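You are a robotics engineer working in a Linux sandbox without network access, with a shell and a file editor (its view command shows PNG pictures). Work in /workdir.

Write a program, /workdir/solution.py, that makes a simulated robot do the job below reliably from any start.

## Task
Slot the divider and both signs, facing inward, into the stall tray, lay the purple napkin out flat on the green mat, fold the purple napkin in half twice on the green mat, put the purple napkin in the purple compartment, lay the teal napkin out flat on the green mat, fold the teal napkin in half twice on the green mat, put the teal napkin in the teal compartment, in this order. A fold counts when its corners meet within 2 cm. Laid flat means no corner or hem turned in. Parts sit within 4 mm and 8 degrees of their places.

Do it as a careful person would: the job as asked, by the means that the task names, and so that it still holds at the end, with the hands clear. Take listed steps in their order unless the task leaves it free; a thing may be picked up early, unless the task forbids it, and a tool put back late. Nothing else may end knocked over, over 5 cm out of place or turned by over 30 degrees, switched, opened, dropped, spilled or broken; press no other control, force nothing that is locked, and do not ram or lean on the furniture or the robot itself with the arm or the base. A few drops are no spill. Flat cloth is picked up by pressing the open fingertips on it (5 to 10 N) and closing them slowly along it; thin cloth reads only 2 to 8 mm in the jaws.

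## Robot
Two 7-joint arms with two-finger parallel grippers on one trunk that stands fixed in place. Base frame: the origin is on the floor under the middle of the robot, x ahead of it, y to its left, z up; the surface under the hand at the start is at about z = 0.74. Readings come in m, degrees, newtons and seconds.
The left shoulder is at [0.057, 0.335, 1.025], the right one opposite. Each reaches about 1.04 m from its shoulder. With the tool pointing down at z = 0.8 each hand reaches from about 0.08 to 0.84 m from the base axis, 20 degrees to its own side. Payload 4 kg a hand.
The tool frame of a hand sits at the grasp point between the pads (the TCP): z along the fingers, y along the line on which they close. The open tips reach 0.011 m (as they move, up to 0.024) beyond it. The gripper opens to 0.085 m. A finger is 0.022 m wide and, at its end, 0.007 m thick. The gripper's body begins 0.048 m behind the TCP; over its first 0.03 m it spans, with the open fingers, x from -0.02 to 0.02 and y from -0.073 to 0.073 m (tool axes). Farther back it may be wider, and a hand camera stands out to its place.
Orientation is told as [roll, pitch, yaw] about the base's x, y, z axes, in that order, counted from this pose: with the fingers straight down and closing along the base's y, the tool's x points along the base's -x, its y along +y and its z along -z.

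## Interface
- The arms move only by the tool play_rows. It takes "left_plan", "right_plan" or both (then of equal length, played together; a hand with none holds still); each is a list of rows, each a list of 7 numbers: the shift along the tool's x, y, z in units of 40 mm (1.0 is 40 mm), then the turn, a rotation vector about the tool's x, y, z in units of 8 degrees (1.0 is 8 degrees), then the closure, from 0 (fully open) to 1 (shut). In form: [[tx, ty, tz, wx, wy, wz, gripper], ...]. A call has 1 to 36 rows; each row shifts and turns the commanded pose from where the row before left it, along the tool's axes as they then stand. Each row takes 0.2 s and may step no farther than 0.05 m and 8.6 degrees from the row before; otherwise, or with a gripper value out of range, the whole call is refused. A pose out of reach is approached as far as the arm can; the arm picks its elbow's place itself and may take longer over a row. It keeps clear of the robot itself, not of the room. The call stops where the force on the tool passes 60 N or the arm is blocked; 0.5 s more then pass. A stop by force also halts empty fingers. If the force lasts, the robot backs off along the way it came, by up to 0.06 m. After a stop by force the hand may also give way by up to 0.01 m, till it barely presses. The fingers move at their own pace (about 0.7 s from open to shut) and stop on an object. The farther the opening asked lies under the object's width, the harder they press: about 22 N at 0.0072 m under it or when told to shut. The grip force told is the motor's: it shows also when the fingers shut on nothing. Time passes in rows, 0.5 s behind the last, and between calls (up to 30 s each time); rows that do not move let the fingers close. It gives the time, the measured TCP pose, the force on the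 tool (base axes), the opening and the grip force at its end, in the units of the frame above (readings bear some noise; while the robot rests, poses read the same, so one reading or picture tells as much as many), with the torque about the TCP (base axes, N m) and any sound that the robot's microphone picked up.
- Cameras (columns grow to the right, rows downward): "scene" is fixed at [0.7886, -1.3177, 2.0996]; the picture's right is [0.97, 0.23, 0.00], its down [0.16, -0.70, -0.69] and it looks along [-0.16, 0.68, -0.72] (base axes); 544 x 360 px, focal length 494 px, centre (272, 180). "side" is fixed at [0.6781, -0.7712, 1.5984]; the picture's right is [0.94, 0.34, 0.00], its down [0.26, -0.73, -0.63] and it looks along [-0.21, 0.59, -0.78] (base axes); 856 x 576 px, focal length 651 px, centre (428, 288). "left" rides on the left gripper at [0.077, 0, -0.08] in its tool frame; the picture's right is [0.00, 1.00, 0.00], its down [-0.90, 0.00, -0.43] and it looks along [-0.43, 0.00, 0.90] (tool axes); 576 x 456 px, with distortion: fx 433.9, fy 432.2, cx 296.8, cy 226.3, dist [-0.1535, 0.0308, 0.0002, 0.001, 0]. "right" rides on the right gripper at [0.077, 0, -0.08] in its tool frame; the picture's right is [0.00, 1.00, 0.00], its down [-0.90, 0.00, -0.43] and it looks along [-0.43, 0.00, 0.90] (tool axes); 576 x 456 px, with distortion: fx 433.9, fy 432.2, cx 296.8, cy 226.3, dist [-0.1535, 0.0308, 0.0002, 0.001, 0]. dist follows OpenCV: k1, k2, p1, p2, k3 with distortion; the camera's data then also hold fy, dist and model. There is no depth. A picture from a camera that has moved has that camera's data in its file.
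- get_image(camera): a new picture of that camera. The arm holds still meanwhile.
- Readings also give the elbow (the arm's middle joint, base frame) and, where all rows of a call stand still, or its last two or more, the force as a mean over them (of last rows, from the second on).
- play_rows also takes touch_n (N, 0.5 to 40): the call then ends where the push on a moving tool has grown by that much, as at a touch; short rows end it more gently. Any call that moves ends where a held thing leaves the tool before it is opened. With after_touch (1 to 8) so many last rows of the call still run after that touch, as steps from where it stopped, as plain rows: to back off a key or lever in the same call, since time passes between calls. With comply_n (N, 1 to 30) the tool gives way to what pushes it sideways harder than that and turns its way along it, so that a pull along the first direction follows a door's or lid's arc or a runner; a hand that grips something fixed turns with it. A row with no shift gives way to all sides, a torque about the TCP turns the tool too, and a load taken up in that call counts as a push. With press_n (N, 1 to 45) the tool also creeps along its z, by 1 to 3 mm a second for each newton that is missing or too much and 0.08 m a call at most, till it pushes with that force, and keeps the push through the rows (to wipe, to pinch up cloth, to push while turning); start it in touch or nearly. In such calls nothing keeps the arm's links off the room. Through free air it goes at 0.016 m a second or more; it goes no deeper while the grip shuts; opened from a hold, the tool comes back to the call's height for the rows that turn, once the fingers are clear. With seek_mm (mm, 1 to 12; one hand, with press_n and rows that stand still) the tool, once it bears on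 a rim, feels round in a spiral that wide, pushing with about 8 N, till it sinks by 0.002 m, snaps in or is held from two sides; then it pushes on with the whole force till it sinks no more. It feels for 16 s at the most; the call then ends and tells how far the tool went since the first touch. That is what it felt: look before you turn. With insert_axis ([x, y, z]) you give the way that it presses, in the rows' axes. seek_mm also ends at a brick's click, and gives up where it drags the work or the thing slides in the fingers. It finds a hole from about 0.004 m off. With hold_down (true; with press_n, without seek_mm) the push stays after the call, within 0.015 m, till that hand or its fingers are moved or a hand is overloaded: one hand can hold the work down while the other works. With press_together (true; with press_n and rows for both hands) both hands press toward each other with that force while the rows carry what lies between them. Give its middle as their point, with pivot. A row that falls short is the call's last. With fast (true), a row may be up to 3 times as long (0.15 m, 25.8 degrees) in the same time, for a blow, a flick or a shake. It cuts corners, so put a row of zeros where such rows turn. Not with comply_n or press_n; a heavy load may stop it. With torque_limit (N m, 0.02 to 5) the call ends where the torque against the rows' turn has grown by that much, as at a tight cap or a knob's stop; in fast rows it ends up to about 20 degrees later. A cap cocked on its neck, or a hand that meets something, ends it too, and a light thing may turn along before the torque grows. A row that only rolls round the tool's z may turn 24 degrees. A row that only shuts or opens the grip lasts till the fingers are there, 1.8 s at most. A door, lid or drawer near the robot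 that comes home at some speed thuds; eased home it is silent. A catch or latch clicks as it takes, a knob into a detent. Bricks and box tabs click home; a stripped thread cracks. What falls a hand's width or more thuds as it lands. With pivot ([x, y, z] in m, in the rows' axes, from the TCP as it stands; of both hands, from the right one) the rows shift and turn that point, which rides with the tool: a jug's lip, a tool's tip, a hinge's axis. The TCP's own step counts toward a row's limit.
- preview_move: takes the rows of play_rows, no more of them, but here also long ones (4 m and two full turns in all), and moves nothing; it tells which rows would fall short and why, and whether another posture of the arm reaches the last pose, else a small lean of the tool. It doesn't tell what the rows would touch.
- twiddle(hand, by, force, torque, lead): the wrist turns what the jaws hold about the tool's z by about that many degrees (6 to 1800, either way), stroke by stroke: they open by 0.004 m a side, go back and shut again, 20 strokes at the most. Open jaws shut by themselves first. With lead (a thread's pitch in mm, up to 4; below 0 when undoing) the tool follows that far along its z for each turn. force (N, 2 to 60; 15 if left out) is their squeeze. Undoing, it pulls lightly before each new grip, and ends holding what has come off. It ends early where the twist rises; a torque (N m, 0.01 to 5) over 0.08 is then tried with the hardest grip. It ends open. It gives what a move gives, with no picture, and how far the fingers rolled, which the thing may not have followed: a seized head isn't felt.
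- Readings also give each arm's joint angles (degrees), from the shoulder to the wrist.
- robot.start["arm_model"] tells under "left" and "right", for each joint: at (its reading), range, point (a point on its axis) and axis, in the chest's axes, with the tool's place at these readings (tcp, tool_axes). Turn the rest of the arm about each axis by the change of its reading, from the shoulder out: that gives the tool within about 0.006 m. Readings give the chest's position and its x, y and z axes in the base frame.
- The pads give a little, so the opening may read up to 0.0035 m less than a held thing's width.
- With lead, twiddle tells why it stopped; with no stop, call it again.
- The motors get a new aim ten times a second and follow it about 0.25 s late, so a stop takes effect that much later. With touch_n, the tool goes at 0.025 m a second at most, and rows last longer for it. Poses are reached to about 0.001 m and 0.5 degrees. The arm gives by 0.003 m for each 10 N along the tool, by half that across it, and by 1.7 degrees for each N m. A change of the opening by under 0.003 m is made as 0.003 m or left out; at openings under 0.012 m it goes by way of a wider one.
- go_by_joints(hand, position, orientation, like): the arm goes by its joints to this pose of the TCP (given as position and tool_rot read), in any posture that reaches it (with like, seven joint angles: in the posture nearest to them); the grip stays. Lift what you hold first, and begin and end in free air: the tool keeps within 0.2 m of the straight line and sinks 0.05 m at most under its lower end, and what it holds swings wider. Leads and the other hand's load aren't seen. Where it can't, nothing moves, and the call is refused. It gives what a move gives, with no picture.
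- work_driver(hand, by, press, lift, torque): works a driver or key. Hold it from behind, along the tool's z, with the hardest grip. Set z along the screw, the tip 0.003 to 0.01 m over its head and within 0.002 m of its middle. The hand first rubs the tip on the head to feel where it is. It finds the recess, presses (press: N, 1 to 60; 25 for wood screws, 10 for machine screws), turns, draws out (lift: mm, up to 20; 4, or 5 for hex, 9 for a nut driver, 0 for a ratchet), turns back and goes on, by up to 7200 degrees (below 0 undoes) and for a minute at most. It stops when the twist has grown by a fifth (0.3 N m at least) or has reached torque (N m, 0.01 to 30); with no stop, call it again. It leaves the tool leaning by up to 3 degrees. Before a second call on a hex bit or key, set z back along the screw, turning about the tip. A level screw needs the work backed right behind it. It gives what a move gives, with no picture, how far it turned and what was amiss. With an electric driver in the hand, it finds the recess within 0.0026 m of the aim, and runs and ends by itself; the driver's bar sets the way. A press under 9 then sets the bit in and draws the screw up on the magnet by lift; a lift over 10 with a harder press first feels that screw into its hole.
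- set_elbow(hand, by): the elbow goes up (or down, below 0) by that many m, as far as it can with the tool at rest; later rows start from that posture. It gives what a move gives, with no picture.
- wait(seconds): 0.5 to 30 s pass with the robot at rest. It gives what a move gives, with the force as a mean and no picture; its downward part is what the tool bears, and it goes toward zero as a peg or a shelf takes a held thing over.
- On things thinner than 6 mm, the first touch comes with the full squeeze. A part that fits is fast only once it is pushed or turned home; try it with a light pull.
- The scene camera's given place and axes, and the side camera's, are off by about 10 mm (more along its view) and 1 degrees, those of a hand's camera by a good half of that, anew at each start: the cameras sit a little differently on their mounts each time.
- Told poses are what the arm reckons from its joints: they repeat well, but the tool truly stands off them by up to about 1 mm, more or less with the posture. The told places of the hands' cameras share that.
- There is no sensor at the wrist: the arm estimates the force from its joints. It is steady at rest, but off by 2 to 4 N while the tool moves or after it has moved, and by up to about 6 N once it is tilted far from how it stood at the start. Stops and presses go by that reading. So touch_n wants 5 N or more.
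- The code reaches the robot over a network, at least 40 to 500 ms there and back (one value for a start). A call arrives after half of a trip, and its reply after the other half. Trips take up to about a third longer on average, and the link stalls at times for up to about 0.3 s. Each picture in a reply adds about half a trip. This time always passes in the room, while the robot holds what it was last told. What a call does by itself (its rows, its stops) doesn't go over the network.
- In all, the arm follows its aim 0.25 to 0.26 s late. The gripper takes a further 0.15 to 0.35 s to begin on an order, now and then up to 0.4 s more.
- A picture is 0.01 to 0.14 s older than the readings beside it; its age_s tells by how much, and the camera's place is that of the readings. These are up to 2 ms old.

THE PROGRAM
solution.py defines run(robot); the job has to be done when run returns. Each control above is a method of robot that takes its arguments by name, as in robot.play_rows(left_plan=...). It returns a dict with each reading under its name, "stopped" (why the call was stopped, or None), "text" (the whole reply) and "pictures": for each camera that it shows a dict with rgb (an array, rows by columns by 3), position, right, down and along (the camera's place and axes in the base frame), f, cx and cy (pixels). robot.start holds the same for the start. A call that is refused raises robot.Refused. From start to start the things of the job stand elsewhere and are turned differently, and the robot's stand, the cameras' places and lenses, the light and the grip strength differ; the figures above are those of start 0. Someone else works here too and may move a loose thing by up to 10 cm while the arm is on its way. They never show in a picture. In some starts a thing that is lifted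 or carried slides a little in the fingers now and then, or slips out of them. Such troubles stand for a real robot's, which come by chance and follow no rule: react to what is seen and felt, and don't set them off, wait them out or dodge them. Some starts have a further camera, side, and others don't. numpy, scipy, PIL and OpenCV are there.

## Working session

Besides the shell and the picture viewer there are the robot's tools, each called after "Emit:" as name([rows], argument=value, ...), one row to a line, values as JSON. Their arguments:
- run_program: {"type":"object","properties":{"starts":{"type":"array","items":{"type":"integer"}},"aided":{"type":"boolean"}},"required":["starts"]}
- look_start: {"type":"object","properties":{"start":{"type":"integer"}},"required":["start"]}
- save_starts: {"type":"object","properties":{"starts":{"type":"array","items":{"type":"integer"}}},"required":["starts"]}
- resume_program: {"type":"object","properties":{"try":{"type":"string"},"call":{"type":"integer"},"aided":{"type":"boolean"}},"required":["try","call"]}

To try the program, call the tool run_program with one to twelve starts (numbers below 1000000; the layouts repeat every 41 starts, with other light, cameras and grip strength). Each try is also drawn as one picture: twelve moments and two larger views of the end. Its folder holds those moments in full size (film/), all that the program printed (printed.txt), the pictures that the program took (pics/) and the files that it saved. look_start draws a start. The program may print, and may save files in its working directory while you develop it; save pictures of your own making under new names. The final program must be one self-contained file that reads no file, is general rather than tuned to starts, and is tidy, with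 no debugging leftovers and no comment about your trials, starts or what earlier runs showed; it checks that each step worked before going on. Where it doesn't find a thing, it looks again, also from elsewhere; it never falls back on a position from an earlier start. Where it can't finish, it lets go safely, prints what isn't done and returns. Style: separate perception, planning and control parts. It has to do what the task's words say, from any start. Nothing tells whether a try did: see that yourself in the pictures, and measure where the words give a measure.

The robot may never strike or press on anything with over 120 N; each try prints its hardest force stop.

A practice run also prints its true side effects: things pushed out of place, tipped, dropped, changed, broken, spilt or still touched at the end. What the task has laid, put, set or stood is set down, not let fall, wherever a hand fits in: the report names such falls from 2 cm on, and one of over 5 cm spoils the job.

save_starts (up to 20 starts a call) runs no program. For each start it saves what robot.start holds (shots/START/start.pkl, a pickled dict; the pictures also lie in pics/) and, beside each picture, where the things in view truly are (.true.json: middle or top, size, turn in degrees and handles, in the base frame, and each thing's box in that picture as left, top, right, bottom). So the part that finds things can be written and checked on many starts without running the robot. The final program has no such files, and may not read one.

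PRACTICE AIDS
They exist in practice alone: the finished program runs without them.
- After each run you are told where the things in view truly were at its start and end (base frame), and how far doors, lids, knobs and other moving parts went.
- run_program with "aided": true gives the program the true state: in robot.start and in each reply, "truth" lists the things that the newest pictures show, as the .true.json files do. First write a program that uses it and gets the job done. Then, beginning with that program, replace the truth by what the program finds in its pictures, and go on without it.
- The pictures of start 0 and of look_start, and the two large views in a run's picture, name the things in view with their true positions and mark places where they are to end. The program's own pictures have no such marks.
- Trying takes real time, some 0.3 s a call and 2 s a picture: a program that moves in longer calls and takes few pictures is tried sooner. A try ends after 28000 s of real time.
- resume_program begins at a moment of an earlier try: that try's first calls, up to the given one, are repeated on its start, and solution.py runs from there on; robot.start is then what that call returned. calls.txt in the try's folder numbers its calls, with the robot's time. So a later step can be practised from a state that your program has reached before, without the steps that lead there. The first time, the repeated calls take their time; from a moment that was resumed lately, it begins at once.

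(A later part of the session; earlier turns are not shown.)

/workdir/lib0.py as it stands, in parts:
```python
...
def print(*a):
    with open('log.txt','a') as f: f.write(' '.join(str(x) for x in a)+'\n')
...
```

Emit:
run_program(starts=[1,3,4,13,14,17,2,6])

```text
start 1: the program ran to its end; ended at 0 s after 0 calls; force stops 0; side effects: none; picture: runs/018_start1/film.png
truly, at the start (base frame, m): plywood divider middle [0.662, -0.141, 0.767], turned -115.0 degrees; stall sign middle [0.643, -0.079, 0.776], turned -115.0 degrees; stall sign middle [0.602, -0.166, 0.776], turned -115.0 degrees; purple napkin middle [0.37, 0.29, 0.74], its own corners [[0.23, 0.43, 0.74], [0.23, 0.15, 0.74], [0.51, 0.15, 0.74], [0.51, 0.43, 0.74]], 100% lying open; green mat top [0.4, -0.035, 0.74], turned -90.0 degrees; purple compartment top [0.33, -0.37, 0.745], turned -90.0 degrees; teal napkin middle [0.67, 0.29, 0.74], its own corners [[0.53, 0.43, 0.74], [0.53, 0.15, 0.74], [0.81, 0.15, 0.74], [0.81, 0.43, 0.74]], 100% lying open; teal compartment top [0.521, -0.37, 0.745], turned -90.0 degrees; sign block middle [0.642, -0.132, 0.75], turned -115.0 degrees; stall tray middle [0.435, -0.37, 0.757], turned -90.0 degrees
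truly, at the end (base frame, m): plywood divider middle [0.662, -0.141, 0.767], turned -115.0 degrees; stall sign middle [0.643, -0.079, 0.776], turned -115.0 degrees; stall sign middle [0.602, -0.166, 0.776], turned -115.0 degrees; purple napkin middle [0.37, 0.29, 0.74], its own corners [[0.23, 0.43, 0.74], [0.23, 0.15, 0.74], [0.51, 0.15, 0.74], [0.51, 0.43, 0.74]], 100% lying open; green mat top [0.4, -0.035, 0.74], turned -90.0 degrees; purple compartment top [0.33, -0.37, 0.745], turned -90.0 degrees; teal napkin middle [0.67, 0.29, 0.74], its own corners [[0.53, 0.43, 0.74], [0.53, 0.15, 0.74], [0.81, 0.15, 0.74], [0.81, 0.43, 0.74]], 100% lying open; teal compartment top [0.521, -0.37, 0.745], turned -90.0 degrees; sign block middle [0.642, -0.132, 0.75], turned -115.0 degrees; stall tray middle [0.435, -0.37, 0.757], turned -90.0 degrees

start 3: the program ran to its end; ended at 0 s after 0 calls; force stops 0; side effects: none; picture: runs/018_start3/film.png
truly, at the start (base frame, m): plywood divider middle [0.665, -0.106, 0.767], turned -82.0 degrees; stall sign middle [0.614, -0.065, 0.776], turned -82.0 degrees; stall sign middle [0.628, -0.16, 0.776], turned -82.0 degrees; purple napkin middle [0.37, 0.29, 0.74], its own corners [[0.23, 0.43, 0.74], [0.23, 0.15, 0.74], [0.51, 0.15, 0.74], [0.51, 0.43, 0.74]], 100% lying open; green mat top [0.4, -0.035, 0.74], turned -90.0 degrees; purple compartment top [0.331, -0.37, 0.745], turned -90.0 degrees; teal napkin middle [0.67, 0.29, 0.74], its own corners [[0.53, 0.43, 0.74], [0.53, 0.15, 0.74], [0.81, 0.15, 0.74], [0.81, 0.43, 0.74]], 100% lying open; teal compartment top [0.522, -0.37, 0.745], turned -90.0 degrees; stall tray middle [0.435, -0.37, 0.757], turned -90.0 degrees; sign block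 middle [0.643, -0.109, 0.75], turned -82.0 degrees
truly, at the end (base frame, m): plywood divider middle [0.665, -0.106, 0.767], turned -82.0 degrees; stall sign middle [0.614, -0.065, 0.776], turned -82.0 degrees; stall sign middle [0.628, -0.16, 0.776], turned -82.0 degrees; purple napkin middle [0.37, 0.29, 0.74], its own corners [[0.23, 0.43, 0.74], [0.23, 0.15, 0.74], [0.51, 0.15, 0.74], [0.51, 0.43, 0.74]], 100% lying open; green mat top [0.4, -0.035, 0.74], turned -90.0 degrees; purple compartment top [0.331, -0.37, 0.745], turned -90.0 degrees; teal napkin middle [0.67, 0.29, 0.74], its own corners [[0.53, 0.43, 0.74], [0.53, 0.15, 0.74], [0.81, 0.15, 0.74], [0.81, 0.43, 0.74]], 100% lying open; teal compartment top [0.522, -0.37, 0.745], turned -90.0 degrees; stall tray middle [0.435, -0.37, 0.757], turned -90.0 degrees; sign block middle [0.643, -0.109, 0.75], turned -82.0 degrees

start 4: the program ran to its end; ended at 0 s after 0 calls; force stops 0; side effects: none; picture: runs/018_start4/film.png
truly, at the start (base frame, m): plywood divider middle [0.662, 0.003, 0.767], turned -88.0 degrees; stall sign middle [0.617, 0.05, 0.776], turned -88.0 degrees; stall sign middle [0.619, -0.046, 0.776], turned -88.0 degrees; purple napkin middle [0.37, 0.39, 0.74], its own corners [[0.23, 0.53, 0.74], [0.23, 0.25, 0.74], [0.51, 0.25, 0.74], [0.51, 0.53, 0.74]], 100% lying open; green mat top [0.4, 0.065, 0.74], turned -90.0 degrees; purple compartment top [0.33, -0.27, 0.745], turned -90.0 degrees; teal napkin middle [0.67, 0.39, 0.74], its own corners [[0.53, 0.53, 0.74], [0.53, 0.25, 0.74], [0.81, 0.25, 0.74], [0.81, 0.53, 0.74]], 100% lying open; teal compartment top [0.521, -0.27, 0.745], turned -90.0 degrees; sign block middle [0.64, 0.003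, 0.75], turned -88.0 degrees; stall tray middle [0.435, -0.27, 0.757], turned -90.0 degrees
truly, at the end (base frame, m): plywood divider middle [0.662, 0.003, 0.767], turned -88.0 degrees; stall sign middle [0.617, 0.05, 0.776], turned -88.0 degrees; stall sign middle [0.619, -0.046, 0.776], turned -88.0 degrees; purple napkin middle [0.37, 0.39, 0.74], its own corners [[0.23, 0.53, 0.74], [0.23, 0.25, 0.74], [0.51, 0.25, 0.74], [0.51, 0.53, 0.74]], 100% lying open; green mat top [0.4, 0.065, 0.74], turned -90.0 degrees; purple compartment top [0.33, -0.27, 0.745], turned -90.0 degrees; teal napkin middle [0.67, 0.39, 0.74], its own corners [[0.53, 0.53, 0.74], [0.53, 0.25, 0.74], [0.81, 0.25, 0.74], [0.81, 0.53, 0.74]], 100% lying open; teal compartment top [0.521, -0.27, 0.745], turned -90.0 degrees; sign block middle [0.64, 0.003, 0.75], turned -88.0 degrees; stall tray middle [0.435, -0.27, 0.757], turned -90.0 degrees

start 13: the program ran to its end; ended at 0 s after 0 calls; force stops 0; side effects: none; picture: runs/018_start13/film.png
truly, at the start (base frame, m): plywood divider middle [0.667, -0.008, 0.767], turned -96.0 degrees; stall sign middle [0.628, 0.044, 0.776], turned -96.0 degrees; stall sign middle [0.619, -0.051, 0.776], turned -96.0 degrees; purple napkin middle [0.37, 0.39, 0.74], its own corners [[0.23, 0.53, 0.74], [0.23, 0.25, 0.74], [0.51, 0.25, 0.74], [0.51, 0.53, 0.74]], 100% lying open; green mat top [0.4, 0.065, 0.74], turned -90.0 degrees; purple compartment top [0.33, -0.27, 0.745], turned -90.0 degrees; teal napkin middle [0.67, 0.39, 0.74], its own corners [[0.53, 0.53, 0.74], [0.53, 0.25, 0.74], [0.81, 0.25, 0.74], [0.81, 0.53, 0.74]], 100% lying open; teal compartment top [0.521, -0.27, 0.745], turned -90.0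 degrees; stall tray middle [0.435, -0.27, 0.757], turned -90.0 degrees; sign block middle [0.645, -0.006, 0.75], turned -96.0 degrees
truly, at the end (base frame, m): plywood divider middle [0.667, -0.008, 0.767], turned -96.0 degrees; stall sign middle [0.628, 0.044, 0.776], turned -96.0 degrees; stall sign middle [0.619, -0.051, 0.776], turned -96.0 degrees; purple napkin middle [0.37, 0.39, 0.74], its own corners [[0.23, 0.53, 0.74], [0.23, 0.25, 0.74], [0.51, 0.25, 0.74], [0.51, 0.53, 0.74]], 100% lying open; green mat top [0.4, 0.065, 0.74], turned -90.0 degrees; purple compartment top [0.33, -0.27, 0.745], turned -90.0 degrees; teal napkin middle [0.67, 0.39, 0.74], its own corners [[0.53, 0.53, 0.74], [0.53, 0.25, 0.74], [0.81, 0.25, 0.74], [0.81, 0.53, 0.74]], 100% lying open; teal compartment top [0.521, -0.27, 0.745], turned -90.0 degrees; stall tray middle [0.435, -0.27, 0.757], turned -90.0 degrees; sign block middle [0.645, -0.006, 0.75], turned -96.0 degrees

start 14: the program ran to its end; ended at 0 s after 0 calls; force stops 0; side effects: none; picture: runs/018_start14/film.png
truly, at the start (base frame, m): plywood divider middle [0.663, 0.003, 0.767], turned -86.0 degrees; stall sign middle [0.616, 0.047, 0.776], turned -86.0 degrees; stall sign middle [0.623, -0.048, 0.776], turned -86.0 degrees; purple napkin middle [0.37, 0.39, 0.74], its own corners [[0.23, 0.53, 0.74], [0.23, 0.25, 0.74], [0.51, 0.25, 0.74], [0.51, 0.53, 0.74]], 100% lying open; green mat top [0.4, 0.065, 0.74], turned -90.0 degrees; purple compartment top [0.331, -0.27, 0.745], turned -90.0 degrees; teal napkin middle [0.67, 0.39, 0.74], its own corners [[0.53, 0.53, 0.74], [0.53, 0.25, 0.74], [0.81, 0.25, 0.74], [0.81, 0.53, 0.74]], 100% lying open; teal compartment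 top [0.522, -0.27, 0.745], turned -90.0 degrees; stall tray middle [0.435, -0.27, 0.757], turned -90.0 degrees; sign block middle [0.641, 0.001, 0.75], turned -86.0 degrees
truly, at the end (base frame, m): plywood divider middle [0.663, 0.003, 0.767], turned -86.0 degrees; stall sign middle [0.616, 0.047, 0.776], turned -86.0 degrees; stall sign middle [0.623, -0.048, 0.776], turned -86.0 degrees; purple napkin middle [0.37, 0.39, 0.74], its own corners [[0.23, 0.53, 0.74], [0.23, 0.25, 0.74], [0.51, 0.25, 0.74], [0.51, 0.53, 0.74]], 100% lying open; green mat top [0.4, 0.065, 0.74], turned -90.0 degrees; purple compartment top [0.331, -0.27, 0.745], turned -90.0 degrees; teal napkin middle [0.67, 0.39, 0.74], its own corners [[0.53, 0.53, 0.74], [0.53, 0.25, 0.74], [0.81, 0.25, 0.74], [0.81, 0.53, 0.74]], 100% lying open; teal compartment top [0.522, -0.27, 0.745], turned -90.0 degrees; stall tray middle [0.435, -0.27, 0.757], turned -90.0 degrees; sign block middle [0.641, 0.001, 0.75], turned -86.0 degrees

start 17: the program ran to its end; ended at 0 s after 0 calls; force stops 0; side effects: none; picture: runs/018_start17/film.png
truly, at the start (base frame, m): plywood divider middle [0.662, -0.124, 0.767], turned -103.0 degrees; stall sign middle [0.63, -0.068, 0.776], turned -103.0 degrees; stall sign middle [0.609, -0.161, 0.776], turned -103.0 degrees; purple napkin middle [0.37, 0.29, 0.74], its own corners [[0.23, 0.43, 0.74], [0.23, 0.15, 0.74], [0.51, 0.15, 0.74], [0.51, 0.43, 0.74]], 100% lying open; green mat top [0.4, -0.035, 0.74], turned -90.0 degrees; purple compartment top [0.33, -0.37, 0.745], turned -90.0 degrees; teal napkin middle [0.67, 0.29, 0.74], its own corners [[0.53, 0.43, 0.74], [0.53, 0.15, 0.74], [0.81, 0.15, 0.74], [0.81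, 0.43, 0.74]], 100% lying open; teal compartment top [0.521, -0.37, 0.745], turned -90.0 degrees; sign block middle [0.641, -0.119, 0.75], turned -103.0 degrees; stall tray middle [0.435, -0.37, 0.757], turned -90.0 degrees
truly, at the end (base frame, m): plywood divider middle [0.662, -0.124, 0.767], turned -103.0 degrees; stall sign middle [0.63, -0.068, 0.776], turned -103.0 degrees; stall sign middle [0.609, -0.161, 0.776], turned -103.0 degrees; purple napkin middle [0.37, 0.29, 0.74], its own corners [[0.23, 0.43, 0.74], [0.23, 0.15, 0.74], [0.51, 0.15, 0.74], [0.51, 0.43, 0.74]], 100% lying open; green mat top [0.4, -0.035, 0.74], turned -90.0 degrees; purple compartment top [0.33, -0.37, 0.745], turned -90.0 degrees; teal napkin middle [0.67, 0.29, 0.74], its own corners [[0.53, 0.43, 0.74], [0.53, 0.15, 0.74], [0.81, 0.15, 0.74], [0.81, 0.43, 0.74]], 100% lying open; teal compartment top [0.521, -0.37, 0.745], turned -90.0 degrees; sign block middle [0.641, -0.119, 0.75], turned -103.0 degrees; stall tray middle [0.435, -0.37, 0.757], turned -90.0 degrees

start 2: the program ran to its end; ended at 0 s after 0 calls; force stops 0; side effects: none; picture: runs/018_start2/film.png
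truly, at the start (base frame, m): plywood divider middle [0.657, -0.111, 0.767], turned -81.0 degrees; stall sign middle [0.606, -0.07, 0.776], turned -81.0 degrees; stall sign middle [0.62, -0.165, 0.776], turned -81.0 degrees; purple napkin middle [0.37, 0.29, 0.74], its own corners [[0.23, 0.43, 0.74], [0.23, 0.15, 0.74], [0.51, 0.15, 0.74], [0.51, 0.43, 0.74]], 100% lying open; green mat top [0.4, -0.035, 0.74], turned -90.0 degrees; purple compartment top [0.331, -0.37, 0.745], turned -90.0 degrees; teal napkin middle [0.67, 0.29, 0.74], its own corners [[0.53, 0.43, 0.74], [0.53, 0.15, 0.74], [0.81, 0.15, 0.74], [0.81, 0.43, 0.74]], 100% lying open; teal compartment top [0.522, -0.37, 0.745], turned -90.0 degrees; stall tray middle [0.435, -0.37, 0.757], turned -90.0 degrees; sign block middle [0.635, -0.115, 0.75], turned -81.0 degrees
truly, at the end (base frame, m): plywood divider middle [0.657, -0.111, 0.767], turned -81.0 degrees; stall sign middle [0.606, -0.07, 0.776], turned -81.0 degrees; stall sign middle [0.62, -0.165, 0.776], turned -81.0 degrees; purple napkin middle [0.37, 0.29, 0.74], its own corners [[0.23, 0.43, 0.74], [0.23, 0.15, 0.74], [0.51, 0.15, 0.74], [0.51, 0.43, 0.74]], 100% lying open; green mat top [0.4, -0.035, 0.74], turned -90.0 degrees; purple compartment top [0.331, -0.37, 0.745], turned -90.0 degrees; teal napkin middle [0.67, 0.29, 0.74], its own corners [[0.53, 0.43, 0.74], [0.53, 0.15, 0.74], [0.81, 0.15, 0.74], [0.81, 0.43, 0.74]], 100% lying open; teal compartment top [0.522, -0.37, 0.745], turned -90.0 degrees; stall tray middle [0.435, -0.37, 0.757], turned -90.0 degrees; sign block middle [0.635, -0.115, 0.75], turned -81.0 degrees

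start 6: the program ran to its end; ended at 0 s after 0 calls; force stops 0; side effects: none; picture: runs/018_start6/film.png
truly, at the start (base frame, m): plywood divider middle [0.662, -0.104, 0.767], turned -91.0 degrees; stall sign middle [0.619, -0.055, 0.776], turned -91.0 degrees; stall sign middle [0.617, -0.151, 0.776], turned -91.0 degrees; purple napkin middle [0.37, 0.29, 0.74], its own corners [[0.23, 0.43, 0.74], [0.23, 0.15, 0.74], [0.51, 0.15, 0.74], [0.51, 0.43, 0.74]], 100% lying open; green mat top [0.4, -0.035, 0.74], turned -90.0 degrees; purple compartment top [0.331, -0.37, 0.745], turned -90.0 degrees; teal napkin middle [0.67, 0.29, 0.74], its own corners [[0.53, 0.43, 0.74], [0.53, 0.15, 0.74], [0.81, 0.15, 0.74], [0.81, 0.43, 0.74]], 100% lying open; teal compartment top [0.522, -0.37, 0.745], turned -90.0 degrees; stall tray middle [0.435, -0.37, 0.757], turned -90.0 degrees; sign block middle [0.64, -0.103, 0.75], turned -91.0 degrees
truly, at the end (base frame, m): plywood divider middle [0.662, -0.104, 0.767], turned -91.0 degrees; stall sign middle [0.619, -0.055, 0.776], turned -91.0 degrees; stall sign middle [0.617, -0.151, 0.776], turned -91.0 degrees; purple napkin middle [0.37, 0.29, 0.74], its own corners [[0.23, 0.43, 0.74], [0.23, 0.15, 0.74], [0.51, 0.15, 0.74], [0.51, 0.43, 0.74]], 100% lying open; green mat top [0.4, -0.035, 0.74], turned -90.0 degrees; purple compartment top [0.331, -0.37, 0.745], turned -90.0 degrees; teal napkin middle [0.67, 0.29, 0.74], its own corners [[0.53, 0.43, 0.74], [0.53, 0.15, 0.74], [0.81, 0.15, 0.74], [0.81, 0.43, 0.74]], 100% lying open; teal compartment top [0.522, -0.37, 0.745], turned -90.0 degrees; stall tray middle [0.435, -0.37, 0.757], turned -90.0 degrees; sign block middle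 [0.64, -0.103, 0.75], turned -91.0 degrees
```

Emit:
run_program(starts=[1,3,4,13,14,17,2,6], aided=true)

```text
start 1: the program ran to its end; ended at 123 s after 65 calls; force stops 0; side effects: none; picture: runs/019_start1/film.png
truly, at the start (base frame, m): plywood divider middle [0.662, -0.141, 0.767], turned -115.0 degrees; stall sign middle [0.643, -0.079, 0.776], turned -115.0 degrees; stall sign middle [0.602, -0.166, 0.776], turned -115.0 degrees; purple napkin middle [0.37, 0.29, 0.74], its own corners [[0.23, 0.43, 0.74], [0.23, 0.15, 0.74], [0.51, 0.15, 0.74], [0.51, 0.43, 0.74]], 100% lying open; green mat top [0.4, -0.035, 0.74], turned -90.0 degrees; purple compartment top [0.33, -0.37, 0.745], turned -90.0 degrees; teal napkin middle [0.67, 0.29, 0.74], its own corners [[0.53, 0.43, 0.74], [0.53, 0.15, 0.74], [0.81, 0.15, 0.74], [0.81, 0.43, 0.74]], 100% lying open; teal compartment top [0.521, -0.37, 0.745], turned -90.0 degrees; sign block middle [0.642, -0.132, 0.75], turned -115.0 degrees; stall tray middle [0.435, -0.37, 0.757], turned -90.0 degrees
truly, at the end (base frame, m): plywood divider middle [0.662, -0.141, 0.767], turned -115.0 degrees; stall sign middle [0.643, -0.079, 0.776], turned -115.0 degrees; stall sign middle [0.602, -0.166, 0.776], turned -115.0 degrees; purple napkin middle [0.369, 0.288, 0.743], its own corners [[0.253, 0.418, 0.74], [0.249, 0.163, 0.741], [0.491, 0.149, 0.74], [0.485, 0.424, 0.74]], 85% lying open; green mat top [0.4, -0.035, 0.74], turned -90.0 degrees; purple compartment top [0.33, -0.37, 0.745], turned -90.0 degrees; teal napkin middle [0.676, 0.294, 0.742], its own corners [[0.558, 0.434, 0.74], [0.555, 0.168, 0.74], [0.799, 0.154, 0.74], [0.794, 0.426, 0.74]], 88% lying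 open; teal compartment top [0.521, -0.37, 0.745], turned -90.0 degrees; sign block middle [0.642, -0.132, 0.75], turned -115.0 degrees; stall tray middle [0.435, -0.37, 0.757], turned -90.0 degrees

start 3: the program ran to its end; ended at 122 s after 65 calls; force stops 0; side effects: none; picture: runs/019_start3/film.png
truly, at the start (base frame, m): plywood divider middle [0.665, -0.106, 0.767], turned -82.0 degrees; stall sign middle [0.614, -0.065, 0.776], turned -82.0 degrees; stall sign middle [0.628, -0.16, 0.776], turned -82.0 degrees; purple napkin middle [0.37, 0.29, 0.74], its own corners [[0.23, 0.43, 0.74], [0.23, 0.15, 0.74], [0.51, 0.15, 0.74], [0.51, 0.43, 0.74]], 100% lying open; green mat top [0.4, -0.035, 0.74], turned -90.0 degrees; purple compartment top [0.331, -0.37, 0.745], turned -90.0 degrees; teal napkin middle [0.67, 0.29, 0.74], its own corners [[0.53, 0.43, 0.74], [0.53, 0.15, 0.74], [0.81, 0.15, 0.74], [0.81, 0.43, 0.74]], 100% lying open; teal compartment top [0.522, -0.37, 0.745], turned -90.0 degrees; stall tray middle [0.435, -0.37, 0.757], turned -90.0 degrees; sign block middle [0.643, -0.109, 0.75], turned -82.0 degrees
truly, at the end (base frame, m): plywood divider middle [0.665, -0.106, 0.767], turned -82.0 degrees; stall sign middle [0.614, -0.065, 0.776], turned -82.0 degrees; stall sign middle [0.628, -0.16, 0.776], turned -82.0 degrees; purple napkin middle [0.375, 0.287, 0.743], its own corners [[0.269, 0.421, 0.74], [0.272, 0.158, 0.74], [0.475, 0.154, 0.74], [0.479, 0.414, 0.744]], 77% lying open; green mat top [0.4, -0.035, 0.74], turned -90.0 degrees; purple compartment top [0.331, -0.37, 0.745], turned -90.0 degrees; teal napkin middle [0.676, 0.288, 0.744], its own corners [[0.566, 0.424, 0.746],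 [0.576, 0.161, 0.74], [0.781, 0.158, 0.74], [0.78, 0.413, 0.74]], 77% lying open; teal compartment top [0.522, -0.37, 0.745], turned -90.0 degrees; sign block middle [0.643, -0.109, 0.75], turned -82.0 degrees; stall tray middle [0.435, -0.37, 0.757], turned -90.0 degrees

start 4: the program ran to its end; ended at 120 s after 65 calls; force stops 0; side effects: none; picture: runs/019_start4/film.png
truly, at the start (base frame, m): plywood divider middle [0.662, 0.003, 0.767], turned -88.0 degrees; stall sign middle [0.617, 0.05, 0.776], turned -88.0 degrees; stall sign middle [0.619, -0.046, 0.776], turned -88.0 degrees; purple napkin middle [0.37, 0.39, 0.74], its own corners [[0.23, 0.53, 0.74], [0.23, 0.25, 0.74], [0.51, 0.25, 0.74], [0.51, 0.53, 0.74]], 100% lying open; green mat top [0.4, 0.065, 0.74], turned -90.0 degrees; purple compartment top [0.33, -0.27, 0.745], turned -90.0 degrees; teal napkin middle [0.67, 0.39, 0.74], its own corners [[0.53, 0.53, 0.74], [0.53, 0.25, 0.74], [0.81, 0.25, 0.74], [0.81, 0.53, 0.74]], 100% lying open; teal compartment top [0.521, -0.27, 0.745], turned -90.0 degrees; sign block middle [0.64, 0.003, 0.75], turned -88.0 degrees; stall tray middle [0.435, -0.27, 0.757], turned -90.0 degrees
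truly, at the end (base frame, m): plywood divider middle [0.662, 0.003, 0.767], turned -88.0 degrees; stall sign middle [0.617, 0.05, 0.776], turned -88.0 degrees; stall sign middle [0.619, -0.046, 0.776], turned -88.0 degrees; purple napkin middle [0.367, 0.386, 0.743], its own corners [[0.261, 0.528, 0.74], [0.252, 0.261, 0.74], [0.481, 0.244, 0.74], [0.495, 0.517, 0.74]], 86% lying open; green mat top [0.4, 0.065, 0.74], turned -90.0 degrees; purple compartment top [0.33, -0.27, 0.745], turned -90.0 degrees; teal napkin middle [0.67, 0.393, 0.742], its own corners [[0.563, 0.53, 0.74], [0.555, 0.264, 0.74], [0.788, 0.256, 0.74], [0.794, 0.529, 0.74]], 85% lying open; teal compartment top [0.521, -0.27, 0.745], turned -90.0 degrees; sign block middle [0.64, 0.003, 0.75], turned -88.0 degrees; stall tray middle [0.435, -0.27, 0.757], turned -90.0 degrees

start 13: the program ran to its end; ended at 112 s after 65 calls; force stops 0; side effects: none; picture: runs/019_start13/film.png
truly, at the start (base frame, m): plywood divider middle [0.667, -0.008, 0.767], turned -96.0 degrees; stall sign middle [0.628, 0.044, 0.776], turned -96.0 degrees; stall sign middle [0.619, -0.051, 0.776], turned -96.0 degrees; purple napkin middle [0.37, 0.39, 0.74], its own corners [[0.23, 0.53, 0.74], [0.23, 0.25, 0.74], [0.51, 0.25, 0.74], [0.51, 0.53, 0.74]], 100% lying open; green mat top [0.4, 0.065, 0.74], turned -90.0 degrees; purple compartment top [0.33, -0.27, 0.745], turned -90.0 degrees; teal napkin middle [0.67, 0.39, 0.74], its own corners [[0.53, 0.53, 0.74], [0.53, 0.25, 0.74], [0.81, 0.25, 0.74], [0.81, 0.53, 0.74]], 100% lying open; teal compartment top [0.521, -0.27, 0.745], turned -90.0 degrees; stall tray middle [0.435, -0.27, 0.757], turned -90.0 degrees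; sign block middle [0.645, -0.006, 0.75], turned -96.0 degrees
truly, at the end (base frame, m): plywood divider middle [0.667, -0.008, 0.767], turned -96.0 degrees; stall sign middle [0.628, 0.044, 0.776], turned -96.0 degrees; stall sign middle [0.619, -0.051, 0.776], turned -96.0 degrees; purple napkin middle [0.372, 0.384, 0.743], its own corners [[0.268, 0.523, 0.74], [0.267, 0.26, 0.74], [0.476, 0.25, 0.74], [0.49, 0.506, 0.742]], 80% lying open; green mat top [0.4, 0.065, 0.74], turned -90.0 degrees; purple compartment top [0.33, -0.27, 0.745], turned -90.0 degrees; teal napkin middle [0.674, 0.391, 0.743], its own corners [[0.56, 0.519, 0.74], [0.57, 0.264, 0.74], [0.779, 0.258, 0.74], [0.785, 0.513, 0.74]], 77% lying open; teal compartment top [0.521, -0.27, 0.745], turned -90.0 degrees; sign block middle [0.645, -0.006, 0.75], turned -96.0 degrees; stall tray middle [0.435, -0.27, 0.757], turned -90.0 degrees

start 14: the program ran to its end; ended at 127 s after 65 calls; force stops 0; side effects: none; picture: runs/019_start14/film.png
truly, at the start (base frame, m): plywood divider middle [0.663, 0.003, 0.767], turned -86.0 degrees; stall sign middle [0.616, 0.047, 0.776], turned -86.0 degrees; stall sign middle [0.623, -0.048, 0.776], turned -86.0 degrees; purple napkin middle [0.37, 0.39, 0.74], its own corners [[0.23, 0.53, 0.74], [0.23, 0.25, 0.74], [0.51, 0.25, 0.74], [0.51, 0.53, 0.74]], 100% lying open; green mat top [0.4, 0.065, 0.74], turned -90.0 degrees; purple compartment top [0.331, -0.27, 0.745], turned -90.0 degrees; teal napkin middle [0.67, 0.39, 0.74], its own corners [[0.53, 0.53, 0.74], [0.53, 0.25, 0.74], [0.81, 0.25, 0.74], [0.81, 0.53, 0.74]], 100% lying open; teal compartment top [0.522, -0.27, 0.745], turned -90.0 degrees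; stall tray middle [0.435, -0.27, 0.757], turned -90.0 degrees; sign block middle [0.641, 0.001, 0.75], turned -86.0 degrees
truly, at the end (base frame, m): plywood divider middle [0.663, 0.003, 0.767], turned -86.0 degrees; stall sign middle [0.616, 0.047, 0.776], turned -86.0 degrees; stall sign middle [0.623, -0.048, 0.776], turned -86.0 degrees; purple napkin middle [0.371, 0.392, 0.742], its own corners [[0.253, 0.532, 0.74], [0.249, 0.261, 0.74], [0.483, 0.251, 0.74], [0.49, 0.523, 0.74]], 87% lying open; green mat top [0.4, 0.065, 0.74], turned -90.0 degrees; purple compartment top [0.331, -0.27, 0.745], turned -90.0 degrees; teal napkin middle [0.675, 0.399, 0.742], its own corners [[0.566, 0.538, 0.74], [0.549, 0.27, 0.741], [0.788, 0.256, 0.74], [0.797, 0.528, 0.74]], 88% lying open; teal compartment top [0.522, -0.27, 0.745], turned -90.0 degrees; sign block middle [0.641, 0.001, 0.75], turned -86.0 degrees; stall tray middle [0.435, -0.27, 0.757], turned -90.0 degrees

start 17: the program ran to its end; ended at 117 s after 65 calls; force stops 0; side effects: none; picture: runs/019_start17/film.png
truly, at the start (base frame, m): plywood divider middle [0.662, -0.124, 0.767], turned -103.0 degrees; stall sign middle [0.63, -0.068, 0.776], turned -103.0 degrees; stall sign middle [0.609, -0.161, 0.776], turned -103.0 degrees; purple napkin middle [0.37, 0.29, 0.74], its own corners [[0.23, 0.43, 0.74], [0.23, 0.15, 0.74], [0.51, 0.15, 0.74], [0.51, 0.43, 0.74]], 100% lying open; green mat top [0.4, -0.035, 0.74], turned -90.0 degrees; purple compartment top [0.33, -0.37, 0.745], turned -90.0 degrees; teal napkin middle [0.67, 0.29, 0.74], its own corners [[0.53, 0.43, 0.74], [0.53, 0.15, 0.74], [0.81, 0.15, 0.74], [0.81, 0.43, 0.74]], 100% lying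 open; teal compartment top [0.521, -0.37, 0.745], turned -90.0 degrees; sign block middle [0.641, -0.119, 0.75], turned -103.0 degrees; stall tray middle [0.435, -0.37, 0.757], turned -90.0 degrees
truly, at the end (base frame, m): plywood divider middle [0.662, -0.124, 0.767], turned -103.0 degrees; stall sign middle [0.63, -0.068, 0.776], turned -103.0 degrees; stall sign middle [0.609, -0.161, 0.776], turned -103.0 degrees; purple napkin middle [0.369, 0.294, 0.743], its own corners [[0.265, 0.427, 0.74], [0.269, 0.17, 0.74], [0.468, 0.156, 0.74], [0.487, 0.417, 0.74]], 79% lying open; green mat top [0.4, -0.035, 0.74], turned -90.0 degrees; purple compartment top [0.33, -0.37, 0.745], turned -90.0 degrees; teal napkin middle [0.679, 0.29, 0.744], its own corners [[0.57, 0.428, 0.743], [0.57, 0.169, 0.745], [0.783, 0.156, 0.74], [0.783, 0.41, 0.743]], 79% lying open; teal compartment top [0.521, -0.37, 0.745], turned -90.0 degrees; sign block middle [0.641, -0.119, 0.75], turned -103.0 degrees; stall tray middle [0.435, -0.37, 0.757], turned -90.0 degrees

start 2: the program ran to its end; ended at 108 s after 65 calls; force stops 0; side effects: none; picture: runs/019_start2/film.png
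truly, at the start (base frame, m): plywood divider middle [0.657, -0.111, 0.767], turned -81.0 degrees; stall sign middle [0.606, -0.07, 0.776], turned -81.0 degrees; stall sign middle [0.62, -0.165, 0.776], turned -81.0 degrees; purple napkin middle [0.37, 0.29, 0.74], its own corners [[0.23, 0.43, 0.74], [0.23, 0.15, 0.74], [0.51, 0.15, 0.74], [0.51, 0.43, 0.74]], 100% lying open; green mat top [0.4, -0.035, 0.74], turned -90.0 degrees; purple compartment top [0.331, -0.37, 0.745], turned -90.0 degrees; teal napkin middle [0.67, 0.29, 0.74], its own corners [[0.53, 0.43, 0.74], [0.53, 0.15, 0.74], [0.81, 0.15, 0.74], [0.81, 0.43, 0.74]], 100% lying open; teal compartment top [0.522, -0.37, 0.745], turned -90.0 degrees; stall tray middle [0.435, -0.37, 0.757], turned -90.0 degrees; sign block middle [0.635, -0.115, 0.75], turned -81.0 degrees
truly, at the end (base frame, m): plywood divider middle [0.657, -0.111, 0.767], turned -81.0 degrees; stall sign middle [0.606, -0.07, 0.776], turned -81.0 degrees; stall sign middle [0.62, -0.165, 0.776], turned -81.0 degrees; purple napkin middle [0.365, 0.285, 0.743], its own corners [[0.263, 0.426, 0.74], [0.245, 0.164, 0.745], [0.478, 0.147, 0.74], [0.495, 0.416, 0.74]], 86% lying open; green mat top [0.4, -0.035, 0.74], turned -90.0 degrees; purple compartment top [0.331, -0.37, 0.745], turned -90.0 degrees; teal napkin middle [0.672, 0.285, 0.743], its own corners [[0.562, 0.422, 0.74], [0.553, 0.155, 0.74], [0.794, 0.155, 0.74], [0.787, 0.417, 0.74]], 87% lying open; teal compartment top [0.522, -0.37, 0.745], turned -90.0 degrees; sign block middle [0.635, -0.115, 0.75], turned -81.0 degrees; stall tray middle [0.435, -0.37, 0.757], turned -90.0 degrees

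start 6: the program ran to its end; ended at 117 s after 65 calls; force stops 0; side effects: none; picture: runs/019_start6/film.png
truly, at the start (base frame, m): plywood divider middle [0.662, -0.104, 0.767], turned -91.0 degrees; stall sign middle [0.619, -0.055, 0.776], turned -91.0 degrees; stall sign middle [0.617, -0.151, 0.776], turned -91.0 degrees; purple napkin middle [0.37, 0.29, 0.74], its own corners [[0.23, 0.43, 0.74], [0.23, 0.15, 0.74], [0.51, 0.15, 0.74], [0.51, 0.43, 0.74]], 100% lying open; green mat top [0.4, -0.035, 0.74], turned -90.0 degrees; purple compartment top [0.331, -0.37, 0.745], turned -90.0 degrees; teal napkin middle [0.67, 0.29, 0.74], its own corners [[0.53, 0.43, 0.74], [0.53, 0.15, 0.74], [0.81, 0.15, 0.74], [0.81, 0.43, 0.74]], 100% lying open; teal compartment top [0.522, -0.37, 0.745], turned -90.0 degrees; stall tray middle [0.435, -0.37, 0.757], turned -90.0 degrees; sign block middle [0.64, -0.103, 0.75], turned -91.0 degrees
truly, at the end (base frame, m): plywood divider middle [0.662, -0.104, 0.767], turned -91.0 degrees; stall sign middle [0.619, -0.055, 0.776], turned -91.0 degrees; stall sign middle [0.617, -0.151, 0.776], turned -91.0 degrees; purple napkin middle [0.365, 0.292, 0.744], its own corners [[0.261, 0.424, 0.74], [0.263, 0.163, 0.74], [0.466, 0.155, 0.74], [0.471, 0.42, 0.74]], 78% lying open; green mat top [0.4, -0.035, 0.74], turned -90.0 degrees; purple compartment top [0.331, -0.37, 0.745], turned -90.0 degrees; teal napkin middle [0.672, 0.284, 0.742], its own corners [[0.572, 0.415, 0.74], [0.568, 0.159, 0.74], [0.771, 0.149, 0.74], [0.782, 0.409, 0.74]], 76% lying open; teal compartment top [0.522, -0.37, 0.745], turned -90.0 degrees; sign block middle [0.64, -0.103, 0.75], turned -91.0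 degrees; stall tray middle [0.435, -0.37, 0.757], turned -90.0 degrees
```

```bash
cd /workdir; n=$(ls runs | tail -1 | cut -c1-3); cat runs/${n}_*/log.txt | grep '^T ' | python3 -c "
import sys,collections
D=collections.defaultdict(list)
for l in sys.stdin:
    _,w,f,dw,k,z,F,g=l.split(); D[(float(w),float(dw),int(f))].append('%s:%.1f(%.4f)'%(k,float(g)*1000,float(z)))
for k in sorted(D): print(k,D[k])
"; cat runs/${n}_*/log.txt | grep -v '^T ' | cut -c1-150 | head -20
```

```text
(0.03, 0.004, 6) ['1:1.7(0.7646)', '4:1.4(0.7644)', '2:0.0(0.7646)', '7:1.5(0.7651)']
(0.03, 0.004, 10) ['2:0.8(0.7645)', '5:0.0(0.7645)', '3:1.6(0.7644)', '8:1.5(0.7647)']
(0.03, 0.004, 15) ['3:1.7(0.7644)', '6:0.0(0.7643)', '4:1.2(0.7644)', '1:1.5(0.7644)']
(0.03, 0.004, 22) ['4:0.0(0.7643)', '7:1.4(0.7643)', '5:1.6(0.7646)', '2:0.0(0.7645)']
(0.03, 0.012, 6) ['5:2.0(0.7648)', '8:2.2(0.7644)', '6:0.0(0.7647)', '3:1.5(0.7646)']
(0.03, 0.012, 10) ['6:1.7(0.7647)', '1:2.9(0.7644)', '7:2.0(0.7646)', '4:1.5(0.7646)']
(0.03, 0.012, 15) ['7:2.0(0.7648)', '2:1.4(0.7645)', '8:2.0(0.7645)', '5:1.9(0.7647)']
(0.03, 0.012, 22) ['8:2.8(0.7643)', '3:2.9(0.7643)', '1:1.6(0.7645)', '6:1.5(0.7645)']
(0.044, 0.004, 6) ['7:0.0(0.7631)', '4:0.0(0.7627)', '1:0.0(0.7627)', '2:0.0(0.7633)']
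(0.044, 0.004, 10) ['8:1.6(0.7627)', '5:0.0(0.7628)', '2:1.5(0.7629)', '3:2.1(0.7632)']
(0.044, 0.004, 15) ['1:0.0(0.7631)', '6:1.5(0.7628)', '3:0.0(0.7629)', '4:1.6(0.7631)']
(0.044, 0.004, 22) ['2:2.0(0.7627)', '7:0.0(0.7627)', '4:1.5(0.7625)', '5:0.0(0.7635)']
(0.044, 0.012, 6) ['3:5.2(0.7631)', '8:2.1(0.7627)', '5:0.0(0.7631)', '6:0.0(0.7634)']
(0.044, 0.012, 10) ['4:1.6(0.7630)', '1:1.2(0.7628)', '6:1.5(0.7629)', '7:1.6(0.7637)']
(0.044, 0.012, 15) ['5:0.0(0.7627)', '2:0.0(0.7626)', '7:1.5(0.7628)', '8:6.9(0.7632)']
(0.044, 0.012, 22) ['6:2.0(0.7623)', '3:2.1(0.7627)', '8:2.0(0.7627)', '1:1.6(0.7629)']
home left [  5.  20.  -0.  90.  -0.  70. -95.] [  6.  20.   1.  90.  -0.  70. -94.] 12.8
[53] l [0.4424, 0.4081, 0.7652] [0.7, 0.1, -90.1] F [2.4, 2.3, 6.0] w 0.014 err 0.0047 
[54] l [0.4403, 0.4077, 0.8215] [0.4, 0.1, -90.2] F [0.4, 0.9, 0.5] w 0.0137 err 0.0043 
[67] l [0.3018, 0.1702, 0.7654] [0.1, -0.3, -90.0] F [0.1, 2.2, 11.9] w 0.014 err 0.0046 
[68] l [0.301, 0.1707, 0.8212] [0.0, -0.3, -90.0] F [1.1, -0.3, -1.7] w 0.014 err 0.0043 
[108] l [0.7438, 0.4086, 0.7654] [0.8, 0.0, -90.2] F [1.4, 0.6, 9.6] w 0.0143 err 0.004 
[109] l [0.7409, 0.4089, 0.8156] [0.1, 0.0, -90.2] F [0.3, 1.4, -1.4] w 0.014 err 0.0102 
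[122] l [0.603, 0.1701, 0.7653] [0.6, -0.3, -89.8] F [0.2, 0.1, 14.6] w 0.0137 err 0.0042 
[123] l [0.6002, 0.172, 0.8163] [0.0, -0.3, -89.8] F [0.8, 1.1, -1.4] w 0.0137 err 0.0096 
home left [ -8.  21.  -0.  90.  -0.  70. -82.] [ -7.  21.   2.  90.  -1.  70. -81.] 12.7
[24] l [0.4358, 0.2719, 0.7653] [0.6, 0.1, -90.0] F [1.5, -0.8, 9.0] w 0.014 err 0.0043 
[25] l [0.4331, 0.2722, 0.8221] [0.4, 0.1, -90.0] F [-1.0, -1.0, -0.7] w 0.014 err 0.0042 
[39] l [0.3069, 0.5079, 0.8212] [0.3, -0.1, -90.1] F [-1.0, -0.7, -0.4] w 0.014 err 0.0043 
     TXT left hand out of reach, approached as far as the arm can: row 3 (row 3: joint 4, 7 at its end (1 is at the shoulder); short by 0.0 m and 0.0 
[76] l [0.7341, 0.2724, 0.8148] [0.1, 0.2, -90.0] F [-0.4, -1.7, -1.3] w 0.014 err 0.0109 
[88] l [0.6084, 0.5087, 0.8139] [-0.2, 0.0, -89.8] F [1.1, -1.4, 0.2] w 0.014 err 0.0115 
home left [ -8.  21.  -0.  90.  -0.  70. -82.] [ -6.  21.   2.  90.  -1.  70. -81.] 4.4
[47] l [0.4437, 0.5091, 0.7649] [1.0, 0.1, -90.1] F [2.5, -0.9, 14.9] w 0.0144 err 0.004 
[48] l [0.4401, 0.5085, 0.8163] [0.1, -0.1, -90.0] F [-0.7, -1.2, -1.2] w 0.0137 err 0.0093 
[82] l [0.7411, 0.2723, 0.8213] [0.4, 0.3, -89.7] F [-0.2, -0.9, -3.2] w 0.014 err 0.0042 
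```

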